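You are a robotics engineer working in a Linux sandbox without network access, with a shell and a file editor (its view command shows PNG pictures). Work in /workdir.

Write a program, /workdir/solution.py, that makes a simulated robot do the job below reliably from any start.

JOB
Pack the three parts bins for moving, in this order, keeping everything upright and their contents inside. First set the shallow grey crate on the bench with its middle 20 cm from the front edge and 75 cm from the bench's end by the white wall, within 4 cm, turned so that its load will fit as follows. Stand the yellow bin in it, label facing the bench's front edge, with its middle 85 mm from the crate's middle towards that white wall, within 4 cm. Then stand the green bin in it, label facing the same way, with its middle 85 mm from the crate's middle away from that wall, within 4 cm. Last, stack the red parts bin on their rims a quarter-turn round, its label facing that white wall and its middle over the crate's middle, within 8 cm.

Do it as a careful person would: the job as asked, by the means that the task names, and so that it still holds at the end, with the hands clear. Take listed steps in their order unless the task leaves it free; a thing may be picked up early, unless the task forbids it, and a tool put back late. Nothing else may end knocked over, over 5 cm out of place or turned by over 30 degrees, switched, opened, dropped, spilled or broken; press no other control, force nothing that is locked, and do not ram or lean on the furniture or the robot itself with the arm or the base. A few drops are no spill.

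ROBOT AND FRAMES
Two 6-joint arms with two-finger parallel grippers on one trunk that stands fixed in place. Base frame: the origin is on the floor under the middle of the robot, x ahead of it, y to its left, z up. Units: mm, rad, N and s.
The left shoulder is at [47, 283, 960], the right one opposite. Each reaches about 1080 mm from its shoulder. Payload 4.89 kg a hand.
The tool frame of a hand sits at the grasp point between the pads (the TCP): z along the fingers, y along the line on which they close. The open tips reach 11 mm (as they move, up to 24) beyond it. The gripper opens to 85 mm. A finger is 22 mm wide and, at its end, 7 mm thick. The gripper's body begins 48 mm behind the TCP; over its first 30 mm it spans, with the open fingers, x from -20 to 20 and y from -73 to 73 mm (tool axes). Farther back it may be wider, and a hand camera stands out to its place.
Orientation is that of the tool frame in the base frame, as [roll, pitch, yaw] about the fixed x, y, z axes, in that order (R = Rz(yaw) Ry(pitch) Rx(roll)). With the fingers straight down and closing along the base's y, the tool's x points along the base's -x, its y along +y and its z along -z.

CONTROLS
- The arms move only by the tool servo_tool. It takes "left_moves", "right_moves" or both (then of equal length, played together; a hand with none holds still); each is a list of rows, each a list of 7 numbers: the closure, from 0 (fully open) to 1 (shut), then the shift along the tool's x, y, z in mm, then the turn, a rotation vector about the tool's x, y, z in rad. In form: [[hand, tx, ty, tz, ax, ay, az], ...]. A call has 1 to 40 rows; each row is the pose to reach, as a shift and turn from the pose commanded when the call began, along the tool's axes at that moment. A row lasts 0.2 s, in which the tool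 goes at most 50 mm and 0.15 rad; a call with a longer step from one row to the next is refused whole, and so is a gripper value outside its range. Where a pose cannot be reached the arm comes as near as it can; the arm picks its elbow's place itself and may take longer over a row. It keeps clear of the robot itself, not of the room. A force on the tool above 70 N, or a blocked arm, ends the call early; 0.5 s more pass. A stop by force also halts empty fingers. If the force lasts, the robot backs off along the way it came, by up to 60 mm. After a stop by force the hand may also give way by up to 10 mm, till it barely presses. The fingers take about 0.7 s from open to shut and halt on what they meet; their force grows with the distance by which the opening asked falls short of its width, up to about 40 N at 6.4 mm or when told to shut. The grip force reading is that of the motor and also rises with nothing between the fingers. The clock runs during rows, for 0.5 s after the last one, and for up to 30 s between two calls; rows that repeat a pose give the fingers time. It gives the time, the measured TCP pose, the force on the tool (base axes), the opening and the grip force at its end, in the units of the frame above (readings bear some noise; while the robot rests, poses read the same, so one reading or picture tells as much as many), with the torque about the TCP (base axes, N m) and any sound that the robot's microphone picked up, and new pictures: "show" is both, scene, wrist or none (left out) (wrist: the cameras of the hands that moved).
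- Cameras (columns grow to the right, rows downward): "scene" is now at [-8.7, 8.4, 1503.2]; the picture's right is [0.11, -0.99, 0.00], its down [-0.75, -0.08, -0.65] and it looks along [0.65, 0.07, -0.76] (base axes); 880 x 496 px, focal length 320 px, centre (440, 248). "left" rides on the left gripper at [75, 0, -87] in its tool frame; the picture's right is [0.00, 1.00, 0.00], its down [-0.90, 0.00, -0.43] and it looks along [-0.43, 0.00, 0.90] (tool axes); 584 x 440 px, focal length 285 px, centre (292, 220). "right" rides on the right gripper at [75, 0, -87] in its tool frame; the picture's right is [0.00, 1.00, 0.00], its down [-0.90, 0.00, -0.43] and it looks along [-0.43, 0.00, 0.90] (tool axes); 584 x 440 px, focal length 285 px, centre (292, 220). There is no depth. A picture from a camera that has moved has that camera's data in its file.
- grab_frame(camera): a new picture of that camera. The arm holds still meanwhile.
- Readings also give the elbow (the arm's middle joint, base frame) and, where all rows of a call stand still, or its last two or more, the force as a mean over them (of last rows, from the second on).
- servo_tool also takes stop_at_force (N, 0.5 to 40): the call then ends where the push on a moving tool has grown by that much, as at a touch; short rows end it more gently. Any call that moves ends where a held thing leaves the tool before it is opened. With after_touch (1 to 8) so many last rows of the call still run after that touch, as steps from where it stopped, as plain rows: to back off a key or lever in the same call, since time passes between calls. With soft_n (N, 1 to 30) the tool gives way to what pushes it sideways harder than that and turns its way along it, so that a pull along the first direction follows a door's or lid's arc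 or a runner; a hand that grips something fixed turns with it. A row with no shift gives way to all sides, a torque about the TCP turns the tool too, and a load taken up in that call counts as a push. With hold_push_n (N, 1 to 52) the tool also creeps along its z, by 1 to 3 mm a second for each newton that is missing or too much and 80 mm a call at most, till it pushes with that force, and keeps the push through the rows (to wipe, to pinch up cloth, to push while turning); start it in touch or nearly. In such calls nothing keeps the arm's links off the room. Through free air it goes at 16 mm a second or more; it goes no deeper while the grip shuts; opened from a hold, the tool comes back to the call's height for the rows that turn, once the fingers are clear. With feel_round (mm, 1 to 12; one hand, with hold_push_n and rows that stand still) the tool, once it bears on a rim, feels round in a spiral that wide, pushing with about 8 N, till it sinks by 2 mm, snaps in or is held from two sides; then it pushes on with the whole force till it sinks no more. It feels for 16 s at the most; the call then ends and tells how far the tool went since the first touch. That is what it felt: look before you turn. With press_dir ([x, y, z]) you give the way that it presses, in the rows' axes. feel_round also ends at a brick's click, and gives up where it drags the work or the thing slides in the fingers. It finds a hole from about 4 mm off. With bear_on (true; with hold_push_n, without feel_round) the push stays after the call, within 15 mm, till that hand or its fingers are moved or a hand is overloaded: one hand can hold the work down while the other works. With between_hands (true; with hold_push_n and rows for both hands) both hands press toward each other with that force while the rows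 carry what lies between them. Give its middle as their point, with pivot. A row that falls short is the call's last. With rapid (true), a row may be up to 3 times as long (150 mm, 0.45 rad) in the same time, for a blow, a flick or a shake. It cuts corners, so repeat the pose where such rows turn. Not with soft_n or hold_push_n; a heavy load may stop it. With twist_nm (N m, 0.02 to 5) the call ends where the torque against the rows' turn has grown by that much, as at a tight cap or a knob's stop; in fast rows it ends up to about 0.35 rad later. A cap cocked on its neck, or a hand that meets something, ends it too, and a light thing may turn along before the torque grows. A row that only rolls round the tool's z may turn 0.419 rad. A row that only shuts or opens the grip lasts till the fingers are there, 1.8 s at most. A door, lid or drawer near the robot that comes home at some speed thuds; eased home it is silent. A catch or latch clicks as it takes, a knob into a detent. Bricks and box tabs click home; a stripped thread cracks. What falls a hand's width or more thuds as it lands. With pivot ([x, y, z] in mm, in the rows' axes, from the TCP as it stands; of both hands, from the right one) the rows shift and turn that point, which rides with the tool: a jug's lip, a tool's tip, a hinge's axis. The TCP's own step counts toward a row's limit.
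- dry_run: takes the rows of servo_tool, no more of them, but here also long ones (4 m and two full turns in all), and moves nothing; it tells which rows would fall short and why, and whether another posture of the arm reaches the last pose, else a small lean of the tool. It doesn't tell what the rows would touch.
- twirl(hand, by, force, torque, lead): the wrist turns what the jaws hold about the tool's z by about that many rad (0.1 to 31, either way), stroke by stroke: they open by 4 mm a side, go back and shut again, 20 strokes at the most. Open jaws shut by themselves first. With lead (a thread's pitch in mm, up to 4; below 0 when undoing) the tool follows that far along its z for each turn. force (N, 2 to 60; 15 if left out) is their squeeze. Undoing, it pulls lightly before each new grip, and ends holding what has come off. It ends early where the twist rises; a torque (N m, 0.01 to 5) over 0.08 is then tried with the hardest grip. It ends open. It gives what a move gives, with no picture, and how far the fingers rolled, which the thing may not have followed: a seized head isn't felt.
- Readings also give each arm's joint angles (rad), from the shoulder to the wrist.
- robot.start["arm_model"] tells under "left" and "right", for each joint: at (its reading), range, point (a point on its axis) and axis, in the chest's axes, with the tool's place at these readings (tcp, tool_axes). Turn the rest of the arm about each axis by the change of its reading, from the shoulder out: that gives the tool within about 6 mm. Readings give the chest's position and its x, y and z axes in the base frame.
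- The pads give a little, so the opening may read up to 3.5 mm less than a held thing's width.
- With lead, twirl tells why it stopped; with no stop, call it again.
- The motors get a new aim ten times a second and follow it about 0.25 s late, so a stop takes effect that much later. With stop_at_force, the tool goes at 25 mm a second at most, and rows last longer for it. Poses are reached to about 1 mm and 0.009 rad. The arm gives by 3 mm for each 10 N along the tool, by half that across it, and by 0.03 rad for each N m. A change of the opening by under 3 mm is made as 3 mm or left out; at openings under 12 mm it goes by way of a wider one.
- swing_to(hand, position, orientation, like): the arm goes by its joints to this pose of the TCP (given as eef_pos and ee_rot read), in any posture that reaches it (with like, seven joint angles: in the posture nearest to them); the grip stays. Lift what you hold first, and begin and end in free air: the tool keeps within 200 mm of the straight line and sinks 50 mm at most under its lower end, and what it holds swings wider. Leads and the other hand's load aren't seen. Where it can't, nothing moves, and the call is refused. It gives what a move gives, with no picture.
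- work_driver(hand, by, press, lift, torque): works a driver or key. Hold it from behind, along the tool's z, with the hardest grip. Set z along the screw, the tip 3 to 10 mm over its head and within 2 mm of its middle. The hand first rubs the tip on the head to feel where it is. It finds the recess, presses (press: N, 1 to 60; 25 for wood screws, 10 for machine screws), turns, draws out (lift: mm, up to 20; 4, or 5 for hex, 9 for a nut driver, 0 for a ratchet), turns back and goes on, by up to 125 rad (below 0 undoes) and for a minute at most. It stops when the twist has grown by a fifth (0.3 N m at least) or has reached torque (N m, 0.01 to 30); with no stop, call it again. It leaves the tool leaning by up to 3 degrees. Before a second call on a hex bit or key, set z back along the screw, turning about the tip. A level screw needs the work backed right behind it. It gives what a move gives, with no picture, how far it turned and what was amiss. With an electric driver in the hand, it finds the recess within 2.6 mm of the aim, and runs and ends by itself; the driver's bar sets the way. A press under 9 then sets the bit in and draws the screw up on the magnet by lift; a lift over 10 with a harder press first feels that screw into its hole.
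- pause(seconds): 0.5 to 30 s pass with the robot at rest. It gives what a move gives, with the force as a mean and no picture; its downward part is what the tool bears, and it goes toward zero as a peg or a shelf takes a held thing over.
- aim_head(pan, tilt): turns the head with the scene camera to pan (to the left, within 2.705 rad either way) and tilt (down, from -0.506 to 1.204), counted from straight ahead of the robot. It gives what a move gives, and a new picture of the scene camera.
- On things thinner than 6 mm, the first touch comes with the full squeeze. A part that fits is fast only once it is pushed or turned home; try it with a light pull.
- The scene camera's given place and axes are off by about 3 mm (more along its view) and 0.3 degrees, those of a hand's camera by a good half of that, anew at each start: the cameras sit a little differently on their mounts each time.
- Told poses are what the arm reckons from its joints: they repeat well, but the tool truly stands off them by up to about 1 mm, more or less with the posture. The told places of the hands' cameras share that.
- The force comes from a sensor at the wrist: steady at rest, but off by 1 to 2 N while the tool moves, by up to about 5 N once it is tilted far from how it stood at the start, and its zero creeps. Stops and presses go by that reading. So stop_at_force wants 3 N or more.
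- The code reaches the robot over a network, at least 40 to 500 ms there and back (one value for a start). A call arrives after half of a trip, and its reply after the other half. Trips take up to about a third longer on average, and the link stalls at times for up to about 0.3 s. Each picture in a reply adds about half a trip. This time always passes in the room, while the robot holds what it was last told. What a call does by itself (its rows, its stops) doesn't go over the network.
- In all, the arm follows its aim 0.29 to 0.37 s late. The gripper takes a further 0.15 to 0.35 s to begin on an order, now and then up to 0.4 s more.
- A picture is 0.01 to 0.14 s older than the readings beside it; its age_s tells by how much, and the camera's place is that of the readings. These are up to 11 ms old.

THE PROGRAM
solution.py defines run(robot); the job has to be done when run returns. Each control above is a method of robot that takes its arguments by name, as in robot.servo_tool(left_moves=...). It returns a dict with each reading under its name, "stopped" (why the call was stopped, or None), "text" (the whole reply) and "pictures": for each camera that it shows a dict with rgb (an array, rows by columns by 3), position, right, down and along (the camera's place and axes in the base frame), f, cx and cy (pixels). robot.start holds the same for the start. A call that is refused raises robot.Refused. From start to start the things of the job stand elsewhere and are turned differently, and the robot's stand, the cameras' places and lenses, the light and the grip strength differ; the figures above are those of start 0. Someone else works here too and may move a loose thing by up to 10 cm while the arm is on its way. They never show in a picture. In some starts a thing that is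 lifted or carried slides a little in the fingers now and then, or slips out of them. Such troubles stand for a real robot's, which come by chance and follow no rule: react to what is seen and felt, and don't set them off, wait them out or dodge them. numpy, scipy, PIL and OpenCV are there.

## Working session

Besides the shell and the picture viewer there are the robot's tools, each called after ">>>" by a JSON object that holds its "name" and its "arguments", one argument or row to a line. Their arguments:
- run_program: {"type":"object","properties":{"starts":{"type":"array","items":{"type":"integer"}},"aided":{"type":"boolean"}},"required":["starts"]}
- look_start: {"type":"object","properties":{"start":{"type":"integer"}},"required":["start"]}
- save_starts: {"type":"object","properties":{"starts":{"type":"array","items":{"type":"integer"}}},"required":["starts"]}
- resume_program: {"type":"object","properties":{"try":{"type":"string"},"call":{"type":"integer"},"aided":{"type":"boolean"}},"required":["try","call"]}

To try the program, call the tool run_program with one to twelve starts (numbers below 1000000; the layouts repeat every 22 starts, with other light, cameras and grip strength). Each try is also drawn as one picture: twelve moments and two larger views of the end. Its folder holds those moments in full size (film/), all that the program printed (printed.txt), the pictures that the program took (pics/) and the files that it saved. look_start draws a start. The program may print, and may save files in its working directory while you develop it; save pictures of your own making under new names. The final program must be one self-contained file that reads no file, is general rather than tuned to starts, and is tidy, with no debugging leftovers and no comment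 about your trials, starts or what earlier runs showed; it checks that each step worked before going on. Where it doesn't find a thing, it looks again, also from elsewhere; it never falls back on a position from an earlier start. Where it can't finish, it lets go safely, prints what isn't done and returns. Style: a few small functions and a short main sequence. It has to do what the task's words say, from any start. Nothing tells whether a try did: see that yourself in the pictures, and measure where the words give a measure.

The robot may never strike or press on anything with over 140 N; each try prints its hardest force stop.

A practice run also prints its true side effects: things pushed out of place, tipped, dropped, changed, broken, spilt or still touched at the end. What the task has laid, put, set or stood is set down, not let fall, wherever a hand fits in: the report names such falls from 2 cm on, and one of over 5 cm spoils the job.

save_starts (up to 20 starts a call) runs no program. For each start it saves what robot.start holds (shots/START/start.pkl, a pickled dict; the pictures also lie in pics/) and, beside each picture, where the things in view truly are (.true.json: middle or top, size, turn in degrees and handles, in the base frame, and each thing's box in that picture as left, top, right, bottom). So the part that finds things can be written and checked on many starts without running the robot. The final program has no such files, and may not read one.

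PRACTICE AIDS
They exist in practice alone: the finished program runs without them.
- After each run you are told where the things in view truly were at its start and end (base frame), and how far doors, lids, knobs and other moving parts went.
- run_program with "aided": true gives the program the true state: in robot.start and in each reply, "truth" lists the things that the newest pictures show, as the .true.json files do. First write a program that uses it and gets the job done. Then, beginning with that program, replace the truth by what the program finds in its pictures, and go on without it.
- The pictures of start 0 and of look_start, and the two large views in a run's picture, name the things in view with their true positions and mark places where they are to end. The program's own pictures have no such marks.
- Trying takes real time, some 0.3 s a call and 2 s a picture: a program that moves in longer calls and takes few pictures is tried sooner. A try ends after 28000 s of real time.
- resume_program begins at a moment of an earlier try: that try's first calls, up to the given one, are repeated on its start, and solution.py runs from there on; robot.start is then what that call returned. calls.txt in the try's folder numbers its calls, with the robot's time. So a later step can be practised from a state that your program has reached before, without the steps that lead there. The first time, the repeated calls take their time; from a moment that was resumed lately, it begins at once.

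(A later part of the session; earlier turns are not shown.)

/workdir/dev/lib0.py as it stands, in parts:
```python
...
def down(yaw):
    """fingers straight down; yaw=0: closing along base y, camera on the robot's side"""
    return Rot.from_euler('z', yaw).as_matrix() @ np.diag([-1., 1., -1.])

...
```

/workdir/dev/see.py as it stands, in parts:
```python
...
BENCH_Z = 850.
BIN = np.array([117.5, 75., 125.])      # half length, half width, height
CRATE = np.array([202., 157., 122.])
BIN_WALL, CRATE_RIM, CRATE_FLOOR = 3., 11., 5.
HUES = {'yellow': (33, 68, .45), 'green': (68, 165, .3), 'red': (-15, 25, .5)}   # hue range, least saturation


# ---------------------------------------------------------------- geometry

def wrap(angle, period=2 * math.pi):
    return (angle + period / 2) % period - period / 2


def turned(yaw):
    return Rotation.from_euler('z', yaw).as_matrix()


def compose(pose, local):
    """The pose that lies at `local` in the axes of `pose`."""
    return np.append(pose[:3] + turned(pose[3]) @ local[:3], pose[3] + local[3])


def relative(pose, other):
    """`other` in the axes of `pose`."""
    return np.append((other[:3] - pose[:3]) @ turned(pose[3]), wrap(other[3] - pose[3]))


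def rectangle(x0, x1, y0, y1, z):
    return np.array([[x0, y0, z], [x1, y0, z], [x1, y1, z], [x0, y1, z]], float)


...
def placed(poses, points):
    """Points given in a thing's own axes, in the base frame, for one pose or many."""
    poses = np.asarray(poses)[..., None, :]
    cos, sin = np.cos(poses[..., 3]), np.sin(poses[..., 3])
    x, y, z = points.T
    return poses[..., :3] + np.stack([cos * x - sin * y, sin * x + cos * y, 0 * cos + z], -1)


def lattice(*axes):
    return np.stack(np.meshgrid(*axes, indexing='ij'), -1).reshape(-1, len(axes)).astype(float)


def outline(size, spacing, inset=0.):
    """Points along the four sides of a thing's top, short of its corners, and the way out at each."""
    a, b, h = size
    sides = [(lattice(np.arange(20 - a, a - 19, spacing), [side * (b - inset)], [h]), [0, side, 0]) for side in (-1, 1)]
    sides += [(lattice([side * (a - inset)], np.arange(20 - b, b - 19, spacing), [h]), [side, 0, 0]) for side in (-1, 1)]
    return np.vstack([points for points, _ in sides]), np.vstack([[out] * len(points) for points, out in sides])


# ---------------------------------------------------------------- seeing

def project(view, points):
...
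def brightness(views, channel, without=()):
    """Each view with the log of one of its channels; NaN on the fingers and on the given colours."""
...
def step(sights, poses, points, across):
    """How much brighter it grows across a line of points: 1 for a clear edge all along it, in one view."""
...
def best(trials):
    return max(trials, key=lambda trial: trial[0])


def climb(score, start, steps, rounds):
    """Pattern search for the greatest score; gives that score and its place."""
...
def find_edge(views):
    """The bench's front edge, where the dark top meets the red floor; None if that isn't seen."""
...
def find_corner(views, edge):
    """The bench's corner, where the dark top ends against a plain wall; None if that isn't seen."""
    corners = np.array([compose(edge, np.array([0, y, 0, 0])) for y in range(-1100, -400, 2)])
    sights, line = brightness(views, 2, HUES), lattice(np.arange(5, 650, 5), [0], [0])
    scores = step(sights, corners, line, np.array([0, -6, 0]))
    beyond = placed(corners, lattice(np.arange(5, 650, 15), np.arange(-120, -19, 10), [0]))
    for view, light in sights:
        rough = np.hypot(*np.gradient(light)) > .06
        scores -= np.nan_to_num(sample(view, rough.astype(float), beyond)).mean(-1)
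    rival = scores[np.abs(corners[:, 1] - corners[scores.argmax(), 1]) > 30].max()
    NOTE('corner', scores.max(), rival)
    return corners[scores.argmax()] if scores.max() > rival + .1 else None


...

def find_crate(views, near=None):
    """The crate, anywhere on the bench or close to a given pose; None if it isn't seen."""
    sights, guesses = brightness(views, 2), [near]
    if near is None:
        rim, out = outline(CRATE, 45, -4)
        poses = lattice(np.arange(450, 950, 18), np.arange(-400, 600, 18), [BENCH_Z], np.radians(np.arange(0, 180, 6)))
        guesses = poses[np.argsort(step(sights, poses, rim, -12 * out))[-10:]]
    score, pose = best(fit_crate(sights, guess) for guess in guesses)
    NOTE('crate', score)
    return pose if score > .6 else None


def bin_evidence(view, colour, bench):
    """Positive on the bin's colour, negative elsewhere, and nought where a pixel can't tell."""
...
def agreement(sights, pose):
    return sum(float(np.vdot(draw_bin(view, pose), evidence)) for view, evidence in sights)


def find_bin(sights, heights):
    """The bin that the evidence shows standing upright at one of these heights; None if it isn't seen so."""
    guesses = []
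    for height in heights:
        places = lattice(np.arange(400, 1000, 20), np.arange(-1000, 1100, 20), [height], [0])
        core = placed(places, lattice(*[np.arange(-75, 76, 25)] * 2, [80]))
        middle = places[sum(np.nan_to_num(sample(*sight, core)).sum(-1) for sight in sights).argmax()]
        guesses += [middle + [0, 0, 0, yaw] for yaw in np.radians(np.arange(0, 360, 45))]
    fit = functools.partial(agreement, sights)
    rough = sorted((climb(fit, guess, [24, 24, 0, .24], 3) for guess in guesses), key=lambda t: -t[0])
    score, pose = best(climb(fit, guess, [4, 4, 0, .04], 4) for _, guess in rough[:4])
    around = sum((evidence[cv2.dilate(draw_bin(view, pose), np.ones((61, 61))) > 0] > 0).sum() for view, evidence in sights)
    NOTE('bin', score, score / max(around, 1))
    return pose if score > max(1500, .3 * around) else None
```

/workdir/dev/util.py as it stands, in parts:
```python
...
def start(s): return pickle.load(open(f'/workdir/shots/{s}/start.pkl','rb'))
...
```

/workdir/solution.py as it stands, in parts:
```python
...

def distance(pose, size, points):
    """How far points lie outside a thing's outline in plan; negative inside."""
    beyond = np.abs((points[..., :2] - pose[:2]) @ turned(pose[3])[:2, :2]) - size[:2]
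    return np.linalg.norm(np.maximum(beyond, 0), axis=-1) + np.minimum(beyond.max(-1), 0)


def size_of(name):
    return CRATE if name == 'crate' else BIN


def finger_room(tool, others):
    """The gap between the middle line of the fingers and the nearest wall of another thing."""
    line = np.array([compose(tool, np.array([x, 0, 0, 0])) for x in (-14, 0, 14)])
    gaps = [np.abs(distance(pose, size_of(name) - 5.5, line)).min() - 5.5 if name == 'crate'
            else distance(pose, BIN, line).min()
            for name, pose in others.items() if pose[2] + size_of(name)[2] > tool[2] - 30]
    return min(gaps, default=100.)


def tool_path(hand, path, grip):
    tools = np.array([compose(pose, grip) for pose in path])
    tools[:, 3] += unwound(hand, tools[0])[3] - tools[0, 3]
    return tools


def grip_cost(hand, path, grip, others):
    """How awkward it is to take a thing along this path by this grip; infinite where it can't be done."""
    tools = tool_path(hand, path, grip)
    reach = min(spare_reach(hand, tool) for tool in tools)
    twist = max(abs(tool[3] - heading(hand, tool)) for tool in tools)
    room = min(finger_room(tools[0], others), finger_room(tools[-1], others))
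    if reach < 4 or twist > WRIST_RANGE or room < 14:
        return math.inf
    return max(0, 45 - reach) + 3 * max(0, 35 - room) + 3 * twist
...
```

```bash
cd /workdir/dev && python3 - <<'EOF'
s=open('see.py').read()
s=s.replace('''    sights, guesses = brightness(views, 2), [near]
    if near is None:
        rim, out = outline(CRATE, 45, -4)
        poses = lattice(np.arange(450, 950, 18), np.arange(-400, 600, 18), [BENCH_Z], np.radians(np.arange(0, 180, 6)))
        guesses = poses[np.argsort(step(sights, poses, rim, -12 * out))[-10:]]
''','''    sights, (rim, out) = brightness(views, 2), outline(CRATE, 45, -4)
    poses = lattice(np.arange(450, 950, 18), np.arange(-400, 600, 18), [BENCH_Z], np.radians(np.arange(0, 180, 6)))
    guesses = [*poses[np.argsort(step(sights, poses, rim, -12 * out))[-12:]], *hints]
''').replace('''def find_crate(views, near=None):
    """The crate, anywhere on the bench or close to a given pose; None if it isn't seen."""''','''def find_crate(views, hints):
    """The crate, sought all over the bench and at the hinted poses; None if it isn't seen."""''')
s=s.replace("max(1500, .3 * around)","max(1500, .6 * around)").replace("rival + .1 ","rival + .15 ")
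open('see.py','w').write(s)
EOF
cat > act.py <<'EOF'


# ---------------------------------------------------------------- the arms

class Failed(Exception):
    pass


def heading(hand, pose):
    """The direction of the arm's plane when its fingers point down at this pose."""
    x, y = pose[:2] - SHOULDERS[hand][:2]
    offset = math.asin(min(1, 134 / math.hypot(x, y)))
    return math.atan2(y, x) + (offset if hand == 'left' else -offset)


def spare_reach(hand, pose):
    """How far the arm is from being stretched out when its fingers point down at this pose."""
    x, y, z = pose[:3] - SHOULDERS[hand]
    return 817 - math.hypot(math.sqrt(max(0, x * x + y * y - 134 ** 2)) - 100, z + 242)


def unwound(hand, pose):
    """The same pose, with the yaw counted so that the wrist is nearest to the middle of its range."""
    ahead = heading(hand, pose)
    return np.append(pose[:3], ahead + wrap(pose[3] - ahead))


class Arms:
    """Moves the hands with their fingers pointing down; at yaw 0 they close along the base's y."""

    def __init__(self, robot):
        self.robot, self.reading = robot, robot.start
        self.closure = dict.fromkeys(SHOULDERS, 0.)

    def tool(self, hand):
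        return (np.array(self.reading[hand + '_eef_pos']),
                Rotation.from_euler('xyz', self.reading[hand + '_ee_rot']).as_matrix())

    def pose(self, hand):
        position, axes = self.tool(hand)
        return unwound(hand, np.append(position, math.atan2(-axes[0, 1], axes[1, 1])))

    def holding(self):
        return [hand for hand in SHOULDERS if self.closure[hand] == 1 and self.reading[hand + '_gripper_width'] > 1]

    def row(self, hand, pose):
        position, axes = self.tool(hand)
        turn = Rotation.from_matrix(axes.T @ turned(pose[3]) @ np.diag([-1., 1., -1.]))
        return [self.closure[hand], *((pose[:3] - position) @ axes).tolist(), *turn.as_rotvec().tolist()]

    def follow(self, paths, **options):
        """Takes the hands through their poses together; tells why it stopped early, if it did."""
        count = max(map(len, paths.values()), default=0)
        for first in range(0, count, 40):
            rows = {hand + '_moves': [self.row(hand, path[min(k, len(path) - 1)])
                                      for k in range(first, min(first + 40, count))] for hand, path in paths.items()}
            self.reading = self.robot.servo_tool(**rows, **options)
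            if self.reading['stopped']:
                return self.reading['stopped']
        return None

    def go(self, goals, stride=25., **options):
        return self.follow({hand: between([self.pose(hand), unwound(hand, goal)], stride)[1:]
                            for hand, goal in goals.items()}, **options)

    def travel(self, goals, height):
        """Moves empty hands to their goals, going sideways no lower than the given height."""
        paths = {}
        for hand, goal in goals.items():
            ends = self.pose(hand), unwound(hand, goal)
            if np.abs((ends[1] - ends[0]) * [1, 1, 1, 200]).max() > 4:
                paths[hand] = between([ends[0], *(at_height(end, max(end[2], height)) for end in ends), ends[1]], 40)[1:]
        if stopped := self.follow(paths):
            raise Failed(f'an arm was held up ({stopped})')

    def jaws(self, hands, opening):
        closure = 1 - opening / 85
        rows = {hand + '_moves': [[closure] + [0] * 6] for hand in hands if self.closure[hand] != closure}
        if rows:
            self.closure.update(dict.fromkeys(hands, closure))
            self.reading = self.robot.servo_tool(**rows)

    def views(self, hands):
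        """New pictures from the scene camera and from these hands."""
        return [dict(self.robot.grab_frame(camera=camera)['pictures'][camera],
                     opening=self.reading.get(camera + '_gripper_width')) for camera in ('scene', *hands)]


# ---------------------------------------------------------------- planning

def finger_room(tool, opening, others):
    """The gap between the fingers, which widen from 15 mm above the grasp point, and the nearest other thing."""
    line, gaps = placed(tool, lattice([-14, 0, 14], [0], [0])), [100.]
    for name, pose in others.items():
        above = top_of(name, pose) - tool[2]
        if above > -30:
            gap = np.abs(distance(pose, CRATE - CRATE_RIM / 2, line)) - CRATE_RIM / 2 if name == 'crate' \
                else distance(pose, BIN, line)
            gaps.append(gap.min() - opening / 2 - (13 if above < 15 else 24 + .55 * above))
    return min(gaps)


def tool_path(hand, path, grip):
    tools = np.array([compose(pose, grip) for pose in path])
    tools[:, 3] += unwound(hand, tools[0])[3] - tools[0, 3]
    return tools


def grip_cost(hand, tools, openings, others):
    """How awkward this way is for the hand; infinite where it can't be done."""
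    reach = min(spare_reach(hand, tool) for tool in tools)
    twist = max(abs(tool[3] - heading(hand, tool)) for tool in tools)
    room = min(finger_room(tools[0], openings[0], others), finger_room(tools[-1], openings[1], others))
    if reach < 4 or twist > 2.95 or room < 0:
        return math.inf
    return max(0, 45 - reach) + 3 * max(0, 12 - room) + 3 * twist


def crate_path(start, goal, bench, bins):
    """A low way that turns the crate near the front edge, as clear of the bins as can be; with its least gap."""
    rims = np.vstack([placed(pose, np.vstack([outline(BIN, 20)[0], rectangle(*BIN[[0, 0, 1, 1, 2]] * [-1, 1, -1, 1, 1])]))
                      for pose in bins.values()])
    ways = []
    for share in np.linspace(0, 1, 7):
        via = compose(bench, np.array([130, relative(bench, goal + share * (start - goal))[1], 35, 0]))
        turning = [np.append(via[:3], pose[3]) for pose in (start, goal)] if abs(goal[3] - start[3]) > .2 else []
        path = np.array([*between([start, at_height(start, via[2]), *turning, at_height(goal, via[2])], 25), goal])
        gaps = np.array([distance(pose, CRATE, rims).min() for pose in path])
        ways.append((np.minimum(gaps, 40).mean() + gaps.min(), gaps.min(), path))
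    return best(ways)[1:]


def crate_plans(start, goal, bench, bins):
    """Ways to carry the crate by its rim, with one hand on either side of its middle."""
    a, b, h = CRATE - [CRATE_RIM / 2, CRATE_RIM / 2, 14]
    grips = [*lattice(np.arange(-150, 151, 30), [-b, b], [h], [0, math.pi]),
             *lattice([-a, a], np.arange(-105, 106, 30), [h], [-math.pi / 2, math.pi / 2])]
    least = wrap(goal[3] - start[3], math.pi)
    for turn in (least, least - math.copysign(math.pi, least)):
        gap, path = crate_path(start, np.append(goal[:3], start[3] + turn), bench, bins)
        options = [[(cost, grip, tools) for grip in grips for tools in [tool_path(hand, path, grip)]
                    if (cost := grip_cost(hand, tools, OPENINGS['crate'], bins)) < math.inf] for hand in SHOULDERS]
        for (cost_l, grip_l, left), (cost_r, grip_r, right) in itertools.product(*options):
            span = np.linalg.norm((grip_l - grip_r)[:2])
            if span > 290 and (left - right)[:, 1].min() > 100:
                off_middle = abs(np.cross(grip_l[:3], grip_r[:3])[2]) / span
                yield (cost_l + cost_r + off_middle + 10 * max(0, 10 - gap) + 10 * abs(turn),
                       path, {'left': left, 'right': right})


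def bin_plans(start, goal, others):
    """Ways to carry a bin by the middle of a side wall; a deep grip and a high way leave room for a slide."""
    tallest = max(top_of(name, pose) for name, pose in others.items())
    for hand, along, side, depth, flip, clearance in itertools.product(
            SHOULDERS, (-5, -30, 20), (-1, 1), (32, 22, 14), (0, math.pi), (55, 40, 25)):
        grip = np.array([along, side * (BIN[1] - BIN_WALL / 2), BIN[2] - depth, flip])
        turn = unwound(hand, compose(goal, grip))[3] - unwound(hand, compose(start, grip))[3]
        end = np.append(goal[:3], start[3] + turn)
        path = np.array([*between([start, *(at_height(pose, tallest + clearance) for pose in (start, end))], 25), end])
        tools = tool_path(hand, path, grip)
        cost = grip_cost(hand, tools, OPENINGS['bin'], others)
        yield cost + 8 * abs(turn) + abs(along + 5) - depth - 2 * clearance, path, {hand: tools}


def goal_of(scene, name):
    if name == 'crate':
        return compose(scene['bench'], PLACES[name])
    crate, ahead = scene['crate'], scene['bench'][3]
    return compose(np.append(crate[:3], ahead + wrap(crate[3] - ahead - math.pi / 2, math.pi)), PLACES[name])


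def plan(scene, name):
    """The thing's way to its place, and the ways of the hands that carry it."""
    others = {other: scene[other] for other in PLACES if other != name}
    plans = crate_plans(scene[name], goal_of(scene, name), scene['bench'], others) if name == 'crate' \
        else bin_plans(scene[name], goal_of(scene, name), others)
    cost, path, tools = min(plans, key=lambda plan: plan[0], default=(math.inf, None, None))
    if cost == math.inf:
        raise Failed('no grip on it is within reach')
    NOTE('plan', cost, path[:, 2].max(), np.degrees(path[-1, 3] - path[0, 3]), *[x for t in tools.values() for x in relative(path[0], t[0])])
    return path, tools


# ---------------------------------------------------------------- looking

def safe_height(scene):
    return max(top_of(name, scene[name]) for name in PLACES) + 45


def bin_sights(scene, colour, views):
    return [(view, bin_evidence(view, colour, scene['bench'])) for view in views]


def find(scene, name, views):
    if name == 'crate':
        return find_crate(views, [scene[name]] if name in scene else [])
    heights = [BENCH_Z, BENCH_Z + PLACES['red'][2]] if name == 'red' else [BENCH_Z]
    pose = find_bin(bin_sights(scene, name, views), heights)
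    if pose is not None and pose[2] == BENCH_Z and distance(scene['crate'], CRATE, pose) < 0:
        pose[2] += CRATE_FLOOR
    return pose


def survey(arms):
    """The poses of the bench, the crate and the bins, from more and more viewpoints till all are found."""
    views, scene = [], {}
    for shift, pan in ((0, 0), (-180, -.5), (180, .5), (-90, -.8)):
        arms.travel({hand: pose + [0, shift, 0, 0] for hand, pose in PARKED.items()}, 1150)
        arms.robot.aim_head(pan=pan, tilt=HEAD_TILT)
        views += arms.views(PARKED)
        edge = find_edge([view for view in views if view['opening'] is not None])
        for name in ('bench', *PLACES):
            if edge is not None and name not in scene:
                pose = find_corner(views, edge) if name == 'bench' else find(scene, name, views)
                if pose is None:
                    break
                scene[name] = pose
        if len(scene) > len(PLACES):
            if pan:
                arms.robot.aim_head(pan=0, tilt=HEAD_TILT)
            return scene
    raise Failed('the bench, the crate and the three bins were not all found')


def look_at(arms, scene, name):
    """Finds a thing anew from above, trying other viewpoints if need be."""
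    hand, other = ('left', 'right') if scene[name][1] > 0 else ('right', 'left')
    arms.travel({other: PARKED[other]}, safe_height(scene))
    for x, y in ((0, 0), (-90, 70), (-90, -70), (-180, 0)):
        viewpoint = np.array([scene[name][0] + x - 90 * (name == 'crate'), max(scene[name][1] + y, scene['bench'][1] + 130), 1250, 0])
        while spare_reach(hand, viewpoint) < 15:
            viewpoint[:2] += .02 * (SHOULDERS[hand] - viewpoint[:3])[:2]
        arms.travel({hand: viewpoint}, safe_height(scene))
        arms.jaws(SHOULDERS, 85)
        if (pose := find(scene, name, arms.views([hand]))) is not None:
            scene[name] = pose
            return
    raise Failed(f'the {title(name)} is not to be seen standing upright')


def is_at(name, pose, target, length, width):
    """Whether a pose is square to the target, and no further off than this along and across it."""
    x, y, z, yaw = relative(target, pose)
    return math.hypot(x / length, y / width, z / 10) < 1 and abs(wrap(yaw, math.pi * (1 if name == 'crate' else 2))) < .1


def still_there(arms, scene, name, hands):
    """Whether a thing stands where it was last seen, as the hands hover over it."""
    views = arms.views(hands)
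    if name == 'crate':
        pose = find(scene, name, views)
        return pose is not None and is_at(name, pose, scene[name], 9, 9)
    sights = bin_sights(scene, name, views)
    score, pose = climb(functools.partial(agreement, sights), scene[name], [8, 8, 0, .04], 3)
    NOTE('hover', score, *relative(scene[name], pose))
    return score > 1500 and is_at(name, pose, scene[name], 28, 9)


def slide(arms, scene, name, pose):
    """How far a bin that should hang at this pose has slid along its wall."""
    sights = bin_sights(scene, name, arms.views([]))
    _, shift = climb(lambda shift: agreement(sights, compose(pose, shift)), np.zeros(4), [8, 0, 8, 0], 3)
    NOTE('slide', *shift)
    return compose(pose, shift * [abs(shift[0]) > 8, 0, 0, 0]) - pose


# ---------------------------------------------------------------- handling

def grasp(arms, scene, name, tools):
    """Comes down astride the wall and shuts the fingers; tells whether every hand has it."""
    arms.travel({hand: PARKED[hand] for hand in SHOULDERS if hand not in tools}, safe_height(scene))
    arms.travel({hand: at_height(path[0], top_of(name, scene[name]) + 45) for hand, path in tools.items()}, safe_height(scene))
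    arms.jaws(tools, OPENINGS[kind(name)][0])
    if not still_there(arms, scene, name, tools) or arms.go({hand: path[0] for hand, path in tools.items()}, stop_at_force=8):
        return False
    arms.jaws(tools, 0)
    wall = CRATE_RIM if name == 'crate' else BIN_WALL
    return all(-2 < arms.reading[hand + '_gripper_width'] - wall < 4 for hand in tools)


def lower(arms, targets):
    """Takes the load over its place and down till it bears; tells whether it got all the way down."""
    targets = {hand: targets[hand] for hand in arms.holding()}
    if not arms.go({hand: at_height(pose, arms.pose(hand)[2]) for hand, pose in targets.items()}):
        arms.go({hand: pose - [0, 0, 8, 0] for hand, pose in targets.items()}, stop_at_force=9)
    return all(arms.pose(hand)[2] < targets[hand][2] + 45 for hand in arms.holding())


def carry(arms, scene, name, path, tools):
    """Carries the held thing to its place and lowers it, or else puts it back on the bench."""
    if not arms.follow({hand: way[1:-1] for hand, way in tools.items()}):
        shift = np.zeros(4) if name == 'crate' else slide(arms, scene, name, path[-2])
        scene[name] = path[-1]
        if lower(arms, {hand: way[-1] - shift for hand, way in tools.items()}):
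            return
    if name == 'crate':
        lower(arms, {hand: at_height(arms.pose(hand), way[0, 2]) for hand, way in tools.items()})
    elif arms.holding():
        arms.go({hand: at_height(arms.pose(hand), way[-2, 2]) for hand, way in tools.items()})
        scene[name] = path[0]
        lower(arms, {hand: way[0] for hand, way in tools.items()})


def let_go(arms, scene, name, hands):
    arms.jaws([hand for hand in hands if arms.closure[hand] == 1], OPENINGS[kind(name)][1])
    height = top_of(name, scene[name]) + 35
    arms.go({hand: at_height(arms.pose(hand), height) for hand in hands if arms.pose(hand)[2] < height - 4}, 15)


def put(arms, scene, name):
    """Moves a thing till it is seen standing in its place."""
    for tries_left in range(TRIES, -1, -1):
        if name != 'crate':
            look_at(arms, scene, 'crate')
        look_at(arms, scene, name)
        if is_at(name, scene[name], goal_of(scene, name), 20, 20):
            return
        if tries_left:
            path, tools = plan(scene, name)
            if grasp(arms, scene, name, tools):
                carry(arms, scene, name, path, tools)
            let_go(arms, scene, name, tools)
    raise Failed(f'the {title(name)} did not get to its place in {TRIES} tries')


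def run(robot):
    arms, left_to_do = Arms(robot), list(PLACES)
    try:
        scene = survey(arms)
        for name in PLACES:
            put(arms, scene, name)
            left_to_do.remove(name)
        arms.travel(PARKED, safe_height(scene))
    except (Failed, robot.Refused) as trouble:
        print(f'Not in place: {", ".join(map(title, left_to_do))}; {trouble}.')
EOF
python3 - <<'EOF'
s=open('see.py').read()
s=s.replace('''# hue range, least saturation
''','''# hue range, least saturation

# In the order of packing: the crate's place on the bench, then the bins' places in the crate, with x to the back.
# The red bin sits towards the back so that it bears on the rear rims too, not just on the two middle ones.
PLACES = {'crate': np.array([200, 750, 0, math.pi / 2]),
          'yellow': np.array([-5, -85, CRATE_FLOOR, math.pi]),
          'green': np.array([-5, 85, CRATE_FLOOR, math.pi]),
          'red': np.array([50, 0, CRATE_FLOOR + BIN[2], -math.pi / 2])}

SHOULDERS = {'left': np.array([60., 420., 960.]), 'right': np.array([60., -420., 960.])}
PARKED = {'left': np.array([380., 280., 1330., 0.]), 'right': np.array([380., -280., 1330., 0.])}
OPENINGS = {'crate': (30, 24), 'bin': (22, 13)}     # to take hold, to let go
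HEAD_TILT = .75
TRIES = 6
''')
s=s.replace('''# ---------------------------------------------------------------- seeing
''','''def distance(pose, size, points):
    """How far points lie outside a thing's outline in plan; negative inside."""
    beyond = np.abs((points[..., :2] - pose[:2]) @ turned(pose[3])[:2, :2]) - size[:2]
    return np.linalg.norm(np.maximum(beyond, 0), axis=-1) + np.minimum(beyond.max(-1), 0)


def at_height(pose, height):
    return np.array([pose[0], pose[1], height, pose[3]])


def between(corners, stride):
    """Evenly spaced poses along straight legs, a stride apart at most; 300 mm count as a turn of 1 rad."""
    path = [corners[0]]
    for a, b in zip(corners, corners[1:]):
        count = math.ceil(max(np.linalg.norm((b - a)[:3]), 300 * abs(b[3] - a[3])) / stride)
        path += [a + (b - a) * k / count for k in range(1, count + 1)]
    return np.array(path)


def kind(name):
    return 'crate' if name == 'crate' else 'bin'


def title(name):
    return name if name == 'crate' else name + ' bin'


def top_of(name, pose):
    return pose[2] + (CRATE if name == 'crate' else BIN)[2]


# ---------------------------------------------------------------- seeing
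''')
open('see.py','w').write(s)
EOF
cat > hook.py <<'EOF'


# ---------------------------------------------------------------- dev
import sys, pickle
np.set_printoptions(precision=1, suppress=True, linewidth=200)
LINES, TRUE, RECORD = [], {}, []
def NOTE(name, *v): LINES.append(f'    note {name} ' + ' '.join('%.2f' % x for x in v))
def stack():
    f, names, name = sys._getframe(2), [], ''
    while f:
        if f.f_code.co_name in ('survey', 'look_at', 'still_there', 'slide', 'grasp', 'lower', 'carry', 'let_go', 'put'):
            names.append(f.f_code.co_name); name = name or f.f_locals.get('name', '')
        f = f.f_back
    return (names[0] if names else 'run'), name
def true_pose(n): return TRUE[n][:4] - [0, 0, top_of(n, np.zeros(4)) / 2, 0]
class Spy:
    def __init__(self, robot):
        self.robot, self.start, self.Refused, self.t, self.n, self.rel = robot, robot.start, robot.Refused, 0, 0, None
    def say(self, *a):
        text = ' '.join(map(str, a)); print(f'{self.t:.0f}', text); LINES.append('!! ' + text)
    def truth(self, r, tag, name):
        held = name if tag in ('carry', 'lower', 'slide') else None
        T = [x for x in r.get('truth', []) if x['name'] in ('parts bin', 'shallow crate')]
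        bins = [x for x in T if x['name'] == 'parts bin']
        for x in T:
            p = np.array([*x['centre'], np.radians(x['yaw'] - 90), x['tilt']])
            if x['name'] == 'shallow crate': n = 'crate'
            elif len(bins) == 3: n = list(HUES)[[b is x for b in bins].index(True)]
            elif len(TRUE) < 4: continue
            else:
                n = min(HUES, key=lambda c: np.linalg.norm(TRUE[c][:3] - p[:3]))
                if held in HUES and np.linalg.norm(TRUE[n][:3] - p[:3]) > 8: n = held
            if n in TRUE and np.abs(TRUE[n] - p).max() > 0:
                LINES.append(f"    TRUE {n} {p[:3]} {np.degrees(wrap(p[3])):.0f} tilt {p[4]}")
                if n != held and np.linalg.norm(TRUE[n][:3] - p[:3]) > 5: self.say(tag, name, 'MOVED', n, p[:3] - TRUE[n][:3], round(np.degrees(wrap(p[3] - TRUE[n][3]))))
            TRUE[n] = p
    def __getattr__(self, method):
        def call(**k):
            tag, name = stack()
            r = getattr(self.robot, method)(**k); self.n += 1
            self.truth(r, tag, name)
            if method == 'servo_tool':
                self.t = r['time']; hands = [h for h in SHOULDERS if h + '_moves' in k]
                LINES.append(f"{self.n} {self.t:.1f} {tag} {name} " + ' '.join(f"{h[0]} {np.array(r[h+'_eef_pos'])} F{r[h+'_ft_force']} M{r[h+'_moment']} w{r[h+'_gripper_width']}/{r[h+'_gripper_force']}" for h in hands) + f" {(r['stopped'] or '')[:90]}")
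                if r['stopped'] and not (tag == 'lower' and 'as was asked' in r['stopped']): self.say(tag, name, 'STOP', r['stopped'][:70], [r[h + '_eef_pos'][2] for h in hands])
                if name in TRUE and tag in ('grasp', 'carry', 'lower'):
                    rel = np.array([relative(true_pose(name), np.append(r[h + '_eef_pos'], 0))[:3] for h in hands])
                    if tag == 'grasp': self.rel = dict(zip(hands, rel))
                    else:
                        e = rel - [self.rel[h] for h in hands]; LINES.append(f'    INHAND {e.ravel()} tilt {TRUE[name][4]}')
                        if (np.abs(e).max() > 8 or TRUE[name][4] > 4) and not (tag == 'lower' and not r['stopped']): self.say(tag, name, 'SLID', e.ravel(), 'tilt', TRUE[name][4])
            return r
        return call
_find, _views, _run, _corner = find, Arms.views, run, find_corner
def find(scene, name, views):
    p = _find(scene, name, views)
    if p is None: SPY.say(*stack(), 'NOT FOUND', name)
    elif name in TRUE:
        e = p - true_pose(name); e[3] = np.degrees(wrap(e[3], np.pi if name == 'crate' else 2 * np.pi))
        LINES.append(f'    SEEN {name} err {e}')
        if np.abs(e[:3]).max() > 14 or abs(e[3]) > 5: SPY.say(*stack(), 'SEEN BAD', name, e)
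    else: LINES.append(f'    SEEN {name} {p}')
    return p
def find_corner(views, edge):
    p = _corner(views, edge); LINES.append(f'    BENCH {p}')
    return p
def views(self, hands):
    v = _views(self, hands); tag, name = stack()
    RECORD.append(dict(tag=tag, name=name, views=[dict(x, rgb=cv2.imencode('.png', x['rgb'])[1]) for x in v], true={k: x.copy() for k, x in TRUE.items()}, reading={k: x for k, x in self.reading.items() if k != 'pictures'}))
    return v
Arms.views = views
def run(robot):
    global SPY
    SPY = Spy(robot)
    try: _run(SPY)
    finally:
        open('log.txt', 'w').write('\n'.join(LINES)); pickle.dump(RECORD, open('rec.pkl', 'wb'))
EOF
cat > t_plan.py <<'EOF'
import sys,time; sys.path.insert(0,'/workdir')
from util import truth
import solution
from solution import *
out=[]
solution.NOTE=lambda n,*v: out.append('| '+' '.join('%.0f'%x for x in v))
for s in range(22):
    t={k:np.array([v[0],v[1],850,v[2]]) for k,v in truth(s).items()}; t0=time.time(); out.clear()
    for n in PLACES:
        try: plan(t,n)
        except Failed: out.append('| FAIL')
        t[n]=goal_of(t,n)
    print(s,*out,f'{time.time()-t0:.1f}')
EOF
cat see.py act.py hook.py > ../solution.py; python3 t_plan.py
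```

```text
0 | 45 885 90 -150 -151 108 -3 150 152 108 -3 | -125 1030 0 -5 -74 93 -3 | -122 1035 -62 -5 -74 103 -3 | -117 1035 81 -5 -73 93 -3 0.7
1 | 70 885 90 -120 -151 108 -3 196 105 108 2 | -93 1030 163 -5 74 103 -3 | -20 1035 -181 -5 74 111 0 | -113 1035 19 -5 -74 93 -3 0.8
2 | 78 885 90 -120 -151 108 -3 196 105 108 2 | -82 1030 0 20 -74 93 -3 | -129 1035 -14 -5 -73 103 -3 | -54 1035 -168 20 -73 93 -0 0.8
3 | 45 885 90 -150 -151 108 -3 150 152 108 -3 | -125 1030 0 -5 -74 93 -3 | -105 1035 -150 -5 -74 103 -3 | -117 1035 83 -5 -74 93 -3 0.7
4 | 29 885 90 -150 -151 108 -3 150 152 108 -3 | -141 1030 0 -5 -74 93 -3 | -116 1035 -87 -5 -74 103 3 | -125 1035 -80 -5 -74 93 0 0.8
5 | 78 885 90 -120 -151 108 -3 196 105 108 2 | -131 1030 1 -5 73 103 -3 | -129 1035 -18 -5 -74 103 -3 | -58 1035 -142 20 -73 93 0 0.8
6 | 25 885 90 -150 -151 108 -3 150 152 108 -3 | -141 1030 -0 -5 -74 93 -3 | -119 1035 -79 -5 -73 103 -3 | -127 1035 -60 -5 -74 93 0 0.8
7 | 25 885 90 -150 -151 108 -3 150 152 108 -3 | -141 1030 -0 -5 -74 93 -3 | -128 1035 -23 -5 -74 103 -3 | -135 1035 -6 -5 -74 93 0 0.8
8 | 25 885 90 -150 -151 108 -3 150 152 108 -3 | -141 1030 0 -5 -74 93 -3 | -124 1035 33 -5 -74 103 -3 | -132 1035 42 -5 -74 93 -3 0.7
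9 | 70 885 90 -120 -151 108 -3 196 105 108 2 | -131 1030 0 -5 74 103 -3 | -112 1035 101 -5 -73 103 3 | -104 1035 94 -5 -74 93 -3 0.7
10 | 29 885 90 -150 -151 108 -3 150 152 108 -3 | -135 1030 36 -5 -73 93 -3 | -130 1035 -3 -5 -73 103 -3 | -124 1035 -88 -5 -74 93 0 0.8
11 | 45 885 90 -150 -151 108 -3 150 152 108 -3 | -125 1030 0 -5 -74 93 -3 | -117 1035 -88 -5 -74 103 -3 | -122 1035 45 -5 -73 93 -3 0.7
12 | 70 885 90 -120 -151 108 -3 196 105 108 2 | -101 1030 -162 -5 74 103 -3 | -127 1035 16 -5 -73 103 -3 | -113 1035 -14 -5 -73 93 0 0.8
13 | 78 885 90 -120 -151 108 -3 196 105 108 2 | -131 1030 1 -5 73 103 -3 | -36 1035 -211 -5 74 111 0 | -71 1035 66 20 -73 93 -3 0.8
14 | 25 885 90 -150 -151 108 -3 150 152 108 -3 | -141 1030 -0 -5 -74 93 -3 | -56 1035 -210 -5 74 111 0 | -123 1035 -93 -5 -73 93 0 0.9
15 | 45 885 90 -150 -151 108 -3 150 152 108 -3 | -131 1030 0 -5 74 103 -3 | -129 1035 -10 -5 -73 103 -3 | -122 1035 36 -5 -74 93 -3 0.8
16 | 24 885 90 -150 -151 108 -3 150 152 108 -3 | -101 1030 176 -5 -74 93 0 | -104 1035 -155 -5 -74 103 -3 | -121 1035 87 -5 -73 93 -3 0.8
17 | 45 885 90 -150 -151 108 -3 150 152 108 -3 | -131 1030 0 -5 74 103 -3 | -125 1035 30 -5 -74 103 -3 | -119 1035 -41 -5 -74 93 0 0.8
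18 | 45 885 90 -150 -151 108 -3 150 152 108 -3 | -131 1030 0 -5 74 103 -3 | -130 1035 -4 -5 -74 103 -3 | -102 1035 185 -5 -73 93 -3 0.8
19 | 45 885 90 -150 -151 108 -3 150 152 108 -3 | -125 1030 0 -5 -74 93 -3 | -104 1035 -157 -5 -73 103 -3 | -123 1035 -14 -5 -73 93 0 0.7
20 | 70 885 90 -120 -151 108 -3 196 105 108 2 | -131 1030 0 -5 74 103 -3 | -113 1035 -108 -5 -74 103 -3 | -99 1035 -116 -5 -73 93 0 0.7
21 | 45 885 90 -150 -151 108 -3 150 152 108 -3 | -131 1030 0 -5 74 103 -3 | -130 1035 2 -5 -74 103 -3 | -119 1035 64 -5 -73 93 -3 0.7
```

```bash
cd /workdir/dev && sed -i 's/range(0, count, 40)/range(0, count, 20)/; s/min(first + 40, count)/min(first + 20, count)/' act.py && cat see.py act.py hook.py > ../solution.py && cat > res.py <<'EOF'
"""final truth from the logs of aided runs"""
import sys,glob,re
for d in sorted(glob.glob(f'/workdir/runs/{sys.argv[1]}_start*')):
    L=open(d+'/log.txt').read().split('\n')
    print(d.split('_')[-1],*[l[3:] for l in L if l.startswith('!!')],sep='\n   ')
EOF
```

```text
(no output)
```

>>> {"name": "run_program", "arguments": {
  "starts": [71,76,77,78,79,80,81,82,83,84,85,86],
  "aided": true
}}

```text
start 71: the program ran to its end; ended at 211 s after 110 calls; force stops 0; side effects: none; picture: runs/009_start71/film.png
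truly, at the start (base frame, mm): shallow crate middle [765.0, 230.0, 911.0], turned -90.0 degrees; finishing end top [850.0, 100.0, 850.0], turned -90.0 degrees; parts bin middle [671.0, -281.0, 912.0], turned -91.0 degrees; parts bin middle [671.0, 575.0, 912.0], turned -72.0 degrees; parts bin middle [663.0, -576.0, 912.0], turned 142.0 degrees
truly, at the end (base frame, mm): shallow crate middle [745.0, 49.0, 911.0], turned 0.0 degrees; finishing end top [850.0, 100.0, 850.0], turned -90.0 degrees; parts bin middle [737.0, -38.0, 917.0], turned -90.0 degrees; parts bin middle [737.0, 133.0, 917.0], turned -90.0 degrees; parts bin middle [793.0, 48.0, 1042.0], turned 0.0 degrees
truly, parts that move: top drawer unit drawer slides from 0 (shut) to 375 (open) mm: 0 at the start, 0 to 0 on the way, 0 at the end; second drawer unit drawer slides from 0 (shut) to 375 (open) mm: 0 at the start, 0 to 0 on the way, 0 at the end; blow gun trigger turns from 0 (shut) to 12 (open) degrees: -0 at the start, -0 to -0 on the way, -0 at the end

start 76: the program ran to its end; ended at 210 s after 109 calls; force stops 0; side effects: none; picture: runs/009_start76/film.png
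truly, at the start (base frame, mm): shallow crate middle [715.0, 180.0, 911.0], turned -90.0 degrees; finishing end top [800.0, 50.0, 850.0], turned -90.0 degrees; parts bin middle [606.0, -350.0, 912.0], turned -126.0 degrees; parts bin middle [587.0, 488.0, 912.0], turned -87.0 degrees; parts bin middle [618.0, -576.0, 912.0], turned 88.0 degrees; bolt middle [548.0, -318.0, 863.0], turned -117.0 degrees; eye bolt middle [522.0, 477.0, 858.0], turned -79.0 degrees; bolt middle [606.0, -350.0, 863.0], turned -125.0 degrees; eye bolt middle [587.0, 488.0, 858.0], turned -87.0 degrees
truly, at the end (base frame, mm): shallow crate middle [696.0, 5.0, 911.0], turned 0.0 degrees; finishing end top [800.0, 50.0, 850.0], turned -90.0 degrees; parts bin middle [688.0, -81.0, 917.0], turned -90.0 degrees; parts bin middle [687.0, 89.0, 917.0], turned -90.0 degrees; parts bin middle [743.0, 7.0, 1042.0], turned 0.0 degrees
truly, parts that move: top drawer unit drawer slides from 0 (shut) to 375 (open) mm: 0 at the start, 0 to 0 on the way, 0 at the end; blow gun trigger turns from 0 (shut) to 12 (open) degrees: -0 at the start, -0 to -0 on the way, -0 at the end

start 77: the program ran to its end; ended at 204 s after 109 calls; force stops 0; side effects: none; picture: runs/009_start77/film.png
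truly, at the start (base frame, mm): shallow crate middle [715.0, 230.0, 911.0], turned -90.0 degrees; finishing end top [800.0, 100.0, 850.0], turned -90.0 degrees; parts bin middle [640.0, -300.0, 912.0], turned -90.0 degrees; parts bin middle [632.0, 568.0, 912.0], turned -2.0 degrees; parts bin middle [610.0, -541.0, 912.0], turned -45.0 degrees; eye bolt middle [638.0, 502.0, 858.0], turned 6.0 degrees
truly, at the end (base frame, mm): shallow crate middle [698.0, 48.0, 911.0], turned 0.0 degrees; finishing end top [800.0, 100.0, 850.0], turned -90.0 degrees; parts bin middle [693.0, -35.0, 917.0], turned -90.0 degrees; parts bin middle [697.0, 134.0, 917.0], turned -90.0 degrees; parts bin middle [750.0, 49.0, 1042.0], turned 0.0 degrees
truly, parts that move: top drawer unit drawer slides from 0 (shut) to 375 (open) mm: 0 at the start, 0 to 0 on the way, 0 at the end

start 78: the program ran to its end; ended at 234 s after 112 calls; force stops 0; side effects: none; picture: runs/009_start78/film.png
truly, at the start (base frame, mm): shallow crate middle [765.0, 180.0, 911.0], turned -90.0 degrees; finishing end top [850.0, 50.0, 850.0], turned -90.0 degrees; parts bin middle [664.0, -341.0, 912.0], turned 72.0 degrees; parts bin middle [646.0, 580.0, 912.0], turned -106.0 degrees; parts bin middle [639.0, -603.0, 912.0], turned 14.0 degrees
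truly, at the end (base frame, mm): shallow crate middle [750.0, 1.0, 911.0], turned 0.0 degrees; finishing end top [850.0, 50.0, 850.0], turned -90.0 degrees; parts bin middle [754.0, -83.0, 917.0], turned -90.0 degrees; parts bin middle [734.0, 88.0, 917.0], turned -90.0 degrees; parts bin middle [802.0, 4.0, 1042.0], turned 0.0 degrees
truly, parts that move: top drawer unit drawer slides from 0 (shut) to 375 (open) mm: 0 at the start, 0 to 0 on the way, 0 at the end; blow gun trigger turns from 0 (shut) to 12 (open) degrees: -0 at the start, -0 to -0 on the way, -0 at the end

start 79: the program ran to its end; ended at 217 s after 127 calls; force stops 0; side effects: none; picture: runs/009_start79/film.png
truly, at the start (base frame, mm): shallow crate middle [765.0, 230.0, 911.0], turned -90.0 degrees; finishing end top [850.0, 100.0, 850.0], turned -90.0 degrees; parts bin middle [662.0, -288.0, 912.0], turned -91.0 degrees; parts bin middle [651.0, 614.0, 912.0], turned 121.0 degrees; parts bin middle [672.0, -522.0, 912.0], turned -66.0 degrees
truly, at the end (base frame, mm): shallow crate middle [744.0, 45.0, 911.0], turned 0.0 degrees; finishing end top [850.0, 100.0, 850.0], turned -90.0 degrees; parts bin middle [735.0, -40.0, 917.0], turned -90.0 degrees; parts bin middle [743.0, 130.0, 917.0], turned -90.0 degrees; parts bin middle [795.0, 49.0, 1042.0], turned 0.0 degrees; steel flat washer middle [811.0, 49.0, 985.0], turned -1.0 degrees; steel flat washer middle [802.0, 115.0, 985.0], turned -8.0 degrees; steel flat washer middle [817.0, -18.0, 985.0], turned 9.0 degrees; bolt middle [735.0, -41.0, 868.0], turned -90.0 degrees; bolt middle [669.0, -49.0, 868.0], turned -82.0 degrees; bolt middle [801.0, -33.0, 868.0], turned -98.0 degrees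; eye bolt middle [676.0, 135.0, 863.0], turned -82.0 degrees; eye bolt middle [743.0, 144.0, 863.0], turned -89.0 degrees; eye bolt middle [808.0, 153.0, 863.0], turned -97.0 degrees; scrap tub middle [1000.0, -80.0, 880.0], turned -90.0 degrees
truly, parts that move: top drawer unit drawer slides from 0 (shut) to 375 (open) mm: 0 at the start, 0 to 0 on the way, 0 at the end; second drawer unit drawer slides from 0 (shut) to 375 (open) mm: 0 at the start, 0 to 0 on the way, 0 at the end; blow gun trigger turns from 0 (shut) to 12 (open) degrees: -0 at the start, -0 to -0 on the way, -0 at the end
114 carry green STOP stopped in row 6 (left hand): the held thing left the tool; the comman [1095.2]
114 carry green SLID [  2.5 -27.9 135.8] tilt 0.0
197 carry red SLID [-1.4  0.8  9.3] tilt 3.0
200 carry red SLID [-0.8 -0.1  8.6] tilt 2.0

start 80: the program ran to its end; ended at 273 s after 132 calls; force stops 0; side effects: none; picture: runs/009_start80/film.png
truly, at the start (base frame, mm): shallow crate middle [665.0, 230.0, 911.0], turned -90.0 degrees; finishing end top [750.0, 100.0, 850.0], turned -90.0 degrees; parts bin middle [590.0, -300.0, 912.0], turned -90.0 degrees; parts bin middle [548.0, 668.0, 912.0], turned 120.0 degrees; parts bin middle [542.0, -483.0, 912.0], turned 93.0 degrees; eye bolt middle [495.0, 628.0, 858.0], turned 112.0 degrees
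truly, at the end (base frame, mm): shallow crate middle [647.0, 54.0, 911.0], turned 0.0 degrees; parts bin middle [641.0, -32.0, 917.0], turned -90.0 degrees; parts bin middle [639.0, 137.0, 917.0], turned -90.0 degrees; parts bin middle [666.0, 54.0, 1042.0], turned 0.0 degrees
truly, parts that move: top drawer unit drawer slides from 0 (shut) to 375 (open) mm: 0 at the start, 0 to 0 on the way, 0 at the end; blow gun trigger turns from 0 (shut) to 12 (open) degrees: -0 at the start, -0 to -0 on the way, -0 at the end
146 carry green SLID [ 0.2 -1.9 12.1] tilt 2.0
150 carry green SLID [-0.1 -1.7 15.1] tilt 2.0
160 lower green SLID [-0.5  0.  12.1] tilt 0.0
204 carry red SLID [-0.5  0.6 10.2] tilt 3.0
208 carry red SLID [1.  1.3 9.7] tilt 2.0
225 look_at crate SEEN BAD crate [-30.   -1.5   0.    0.1]
264 look_at crate SEEN BAD crate [-40.   -1.5   0.   -0.1]

start 81: the program ran to its end; ended at 257 s after 135 calls; force stops 0; side effects: none; picture: runs/009_start81/film.png
truly, at the start (base frame, mm): shallow crate middle [715.0, 230.0, 911.0], turned -90.0 degrees; finishing end top [800.0, 100.0, 850.0], turned -90.0 degrees; parts bin middle [640.0, -300.0, 912.0], turned -90.0 degrees; parts bin middle [616.0, 576.0, 912.0], turned -80.0 degrees; parts bin middle [602.0, -581.0, 912.0], turned -36.0 degrees
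truly, at the end (base frame, mm): shallow crate middle [696.0, 39.0, 911.0], turned 0.0 degrees; finishing end top [800.0, 100.0, 850.0], turned -90.0 degrees; parts bin middle [694.0, -46.0, 917.0], turned -90.0 degrees; parts bin middle [681.0, 124.0, 917.0], turned -90.0 degrees; parts bin middle [718.0, 39.0, 1042.0], turned 0.0 degrees
truly, parts that move: top drawer unit drawer slides from 0 (shut) to 375 (open) mm: 0 at the start, 0 to 0 on the way, 0 at the end; blow gun trigger turns from 0 (shut) to 12 (open) degrees: -0 at the start, -0 to -0 on the way, -0 at the end
216 look_at crate SEEN BAD crate [-27.   -0.5   0.    0. ]
249 look_at crate SEEN BAD crate [-38.    0.    0.    0.2]

start 82: the program ran to its end; ended at 196 s after 112 calls; force stops 0; side effects: none; picture: runs/009_start82/film.png
truly, at the start (base frame, mm): shallow crate middle [665.0, 280.0, 911.0], turned -90.0 degrees; finishing end top [750.0, 150.0, 850.0], turned -90.0 degrees; parts bin middle [559.0, -303.0, 912.0], turned 94.0 degrees; parts bin middle [563.0, 693.0, 912.0], turned 65.0 degrees; parts bin middle [618.0, -521.0, 912.0], turned -87.0 degrees
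truly, at the end (base frame, mm): shallow crate middle [649.0, 101.0, 911.0], turned 0.0 degrees; finishing end top [750.0, 150.0, 850.0], turned -90.0 degrees; parts bin middle [645.0, 18.0, 917.0], turned -90.0 degrees; parts bin middle [645.0, 189.0, 917.0], turned -90.0 degrees; parts bin middle [698.0, 101.0, 1042.0], turned 0.0 degrees
truly, parts that move: top drawer unit drawer slides from 0 (shut) to 375 (open) mm: 0 at the start, 0 to 0 on the way, 0 at the end

start 83: the program ran to its end; ended at 188 s after 109 calls; force stops 0; side effects: none; picture: runs/009_start83/film.png
truly, at the start (base frame, mm): shallow crate middle [715.0, 230.0, 911.0], turned -90.0 degrees; finishing end top [800.0, 100.0, 850.0], turned -90.0 degrees; parts bin middle [640.0, -300.0, 912.0], turned -90.0 degrees; parts bin middle [618.0, 560.0, 912.0], turned -120.0 degrees; parts bin middle [595.0, -588.0, 912.0], turned 41.0 degrees
truly, at the end (base frame, mm): shallow crate middle [696.0, 51.0, 911.0], turned 0.0 degrees; finishing end top [800.0, 100.0, 850.0], turned -90.0 degrees; parts bin middle [692.0, -33.0, 917.0], turned -90.0 degrees; parts bin middle [693.0, 138.0, 917.0], turned -90.0 degrees; parts bin middle [748.0, 55.0, 1042.0], turned 0.0 degrees
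truly, parts that move: top drawer unit drawer slides from 0 (shut) to 375 (open) mm: 0 at the start, 0 to 0 on the way, 0 at the end; blow gun trigger turns from 0 (shut) to 12 (open) degrees: -0 at the start, -0 to -0 on the way, -0 at the end
118 carry green SLID [0.1 1.4 8.6] tilt 2.0
120 carry green SLID [0.  1.8 8.5] tilt 2.0

start 84: the program ran to its end; ended at 298 s after 164 calls; force stops 0; side effects: none; picture: runs/009_start84/film.png
truly, at the start (base frame, mm): shallow crate middle [715.0, 230.0, 911.0], turned -90.0 degrees; finishing end top [800.0, 100.0, 850.0], turned -90.0 degrees; parts bin middle [640.0, -300.0, 912.0], turned -90.0 degrees; parts bin middle [641.0, 538.0, 912.0], turned -86.0 degrees; parts bin middle [636.0, -573.0, 912.0], turned 175.0 degrees; bolt middle [574.0, -308.0, 863.0], turned -82.0 degrees; bolt middle [640.0, -300.0, 863.0], turned -90.0 degrees
truly, at the end (base frame, mm): shallow crate middle [694.0, 57.0, 911.0], turned 0.0 degrees; parts bin middle [691.0, -27.0, 917.0], turned -89.0 degrees; parts bin middle [678.0, 144.0, 917.0], turned -90.0 degrees; parts bin middle [710.0, 57.0, 1042.0], turned 0.0 degrees
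truly, parts that move: top drawer unit drawer slides from 0 (shut) to 375 (open) mm: 0 at the start, 0 to 0 on the way, 0 at the end; blow gun trigger turns from 0 (shut) to 12 (open) degrees: -0 at the start, -0 to -0 on the way, -0 at the end
47 look_at crate SEEN BAD crate [-29.    0.5   0.   -0.3]
65 look_at crate SEEN BAD crate [-29.5   0.5   0.   -0.1]
92 lower yellow SLID [-0.7  0.2  2. ] tilt 5.0
93 carry yellow SLID [-1.8  0.4  3.2] tilt 5.0
263 look_at crate SEEN BAD crate [-33.5   1.    0.   -0.1]
292 look_at crate SEEN BAD crate [-37.5   1.    0.    0.1]

start 85: the program ran to its end; ended at 234 s after 111 calls; force stops 0; side effects: none; picture: runs/009_start85/film.png
truly, at the start (base frame, mm): shallow crate middle [715.0, 230.0, 911.0], turned -90.0 degrees; finishing end top [800.0, 100.0, 850.0], turned -90.0 degrees; parts bin middle [640.0, -300.0, 912.0], turned -90.0 degrees; parts bin middle [617.0, 687.0, 912.0], turned 67.0 degrees; parts bin middle [632.0, -521.0, 912.0], turned 14.0 degrees; bolt middle [574.0, -308.0, 863.0], turned -82.0 degrees; bolt middle [640.0, -300.0, 863.0], turned -90.0 degrees
truly, at the end (base frame, mm): shallow crate middle [698.0, 49.0, 911.0], turned 0.0 degrees; finishing end top [800.0, 100.0, 850.0], turned -90.0 degrees; parts bin middle [695.0, -33.0, 917.0], turned -90.0 degrees; parts bin middle [693.0, 136.0, 917.0], turned -90.0 degrees; parts bin middle [749.0, 52.0, 1042.0], turned 0.0 degrees
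truly, parts that move: top drawer unit drawer slides from 0 (shut) to 375 (open) mm: 0 at the start, 0 to 0 on the way, 0 at the end; blow gun trigger turns from 0 (shut) to 12 (open) degrees: -0 at the start, -0 to -0 on the way, -0 at the end

start 86: the program ran to its end; ended at 301 s after 150 calls; force stops 0; side effects: none; picture: runs/009_start86/film.png
truly, at the start (base frame, mm): shallow crate middle [765.0, 180.0, 911.0], turned -90.0 degrees; finishing end top [850.0, 50.0, 850.0], turned -90.0 degrees; parts bin middle [690.0, -350.0, 912.0], turned -90.0 degrees; parts bin middle [683.0, 625.0, 912.0], turned 18.0 degrees; parts bin middle [662.0, -611.0, 912.0], turned 116.0 degrees
truly, at the end (base frame, mm): shallow crate middle [746.0, 0.0, 911.0], turned 0.0 degrees; finishing end top [850.0, 50.0, 850.0], turned -90.0 degrees; parts bin middle [738.0, -85.0, 917.0], turned -90.0 degrees; parts bin middle [741.0, 85.0, 917.0], turned -90.0 degrees; parts bin middle [759.0, 0.0, 1042.0], turned 0.0 degrees
truly, parts that move: top drawer unit drawer slides from 0 (shut) to 375 (open) mm: 0 at the start, 0 to 0 on the way, 0 at the end; second drawer unit drawer slides from 0 (shut) to 375 (open) mm: 0 at the start, 0 to 0 on the way, 0 at the end; blow gun trigger turns from 0 (shut) to 12 (open) degrees: -0 at the start, -0 to -0 on the way, -0 at the end
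44 carry crate SLID [-0.1 -0.9 33.1 -1.4 12.4 31.8] tilt 0.0
47 carry crate STOP stopped in row 9 (right hand): the held thing left the tool; the comma [993.9, 996.1]
47 carry crate SLID [ 0.4 -0.4 35.1 -1.5 -7.8 36.4] tilt 1.0
48 lower crate SLID [ 0.3 -1.8 33.3] tilt 0.0
119 carry yellow SLID [-0.1 -2.5 16. ] tilt 3.0
128 lower yellow SLID [-0.4  0.3 17. ] tilt 0.0
172 carry green SLID [-1.2  1.5  9. ] tilt 2.0
176 carry green SLID [0.1 1.7 9. ] tilt 2.0
259 look_at crate SEEN BAD crate [-36.5   0.5   0.    0.2]
293 look_at crate SEEN BAD crate [-40.    0.    0.   -0.2]
```

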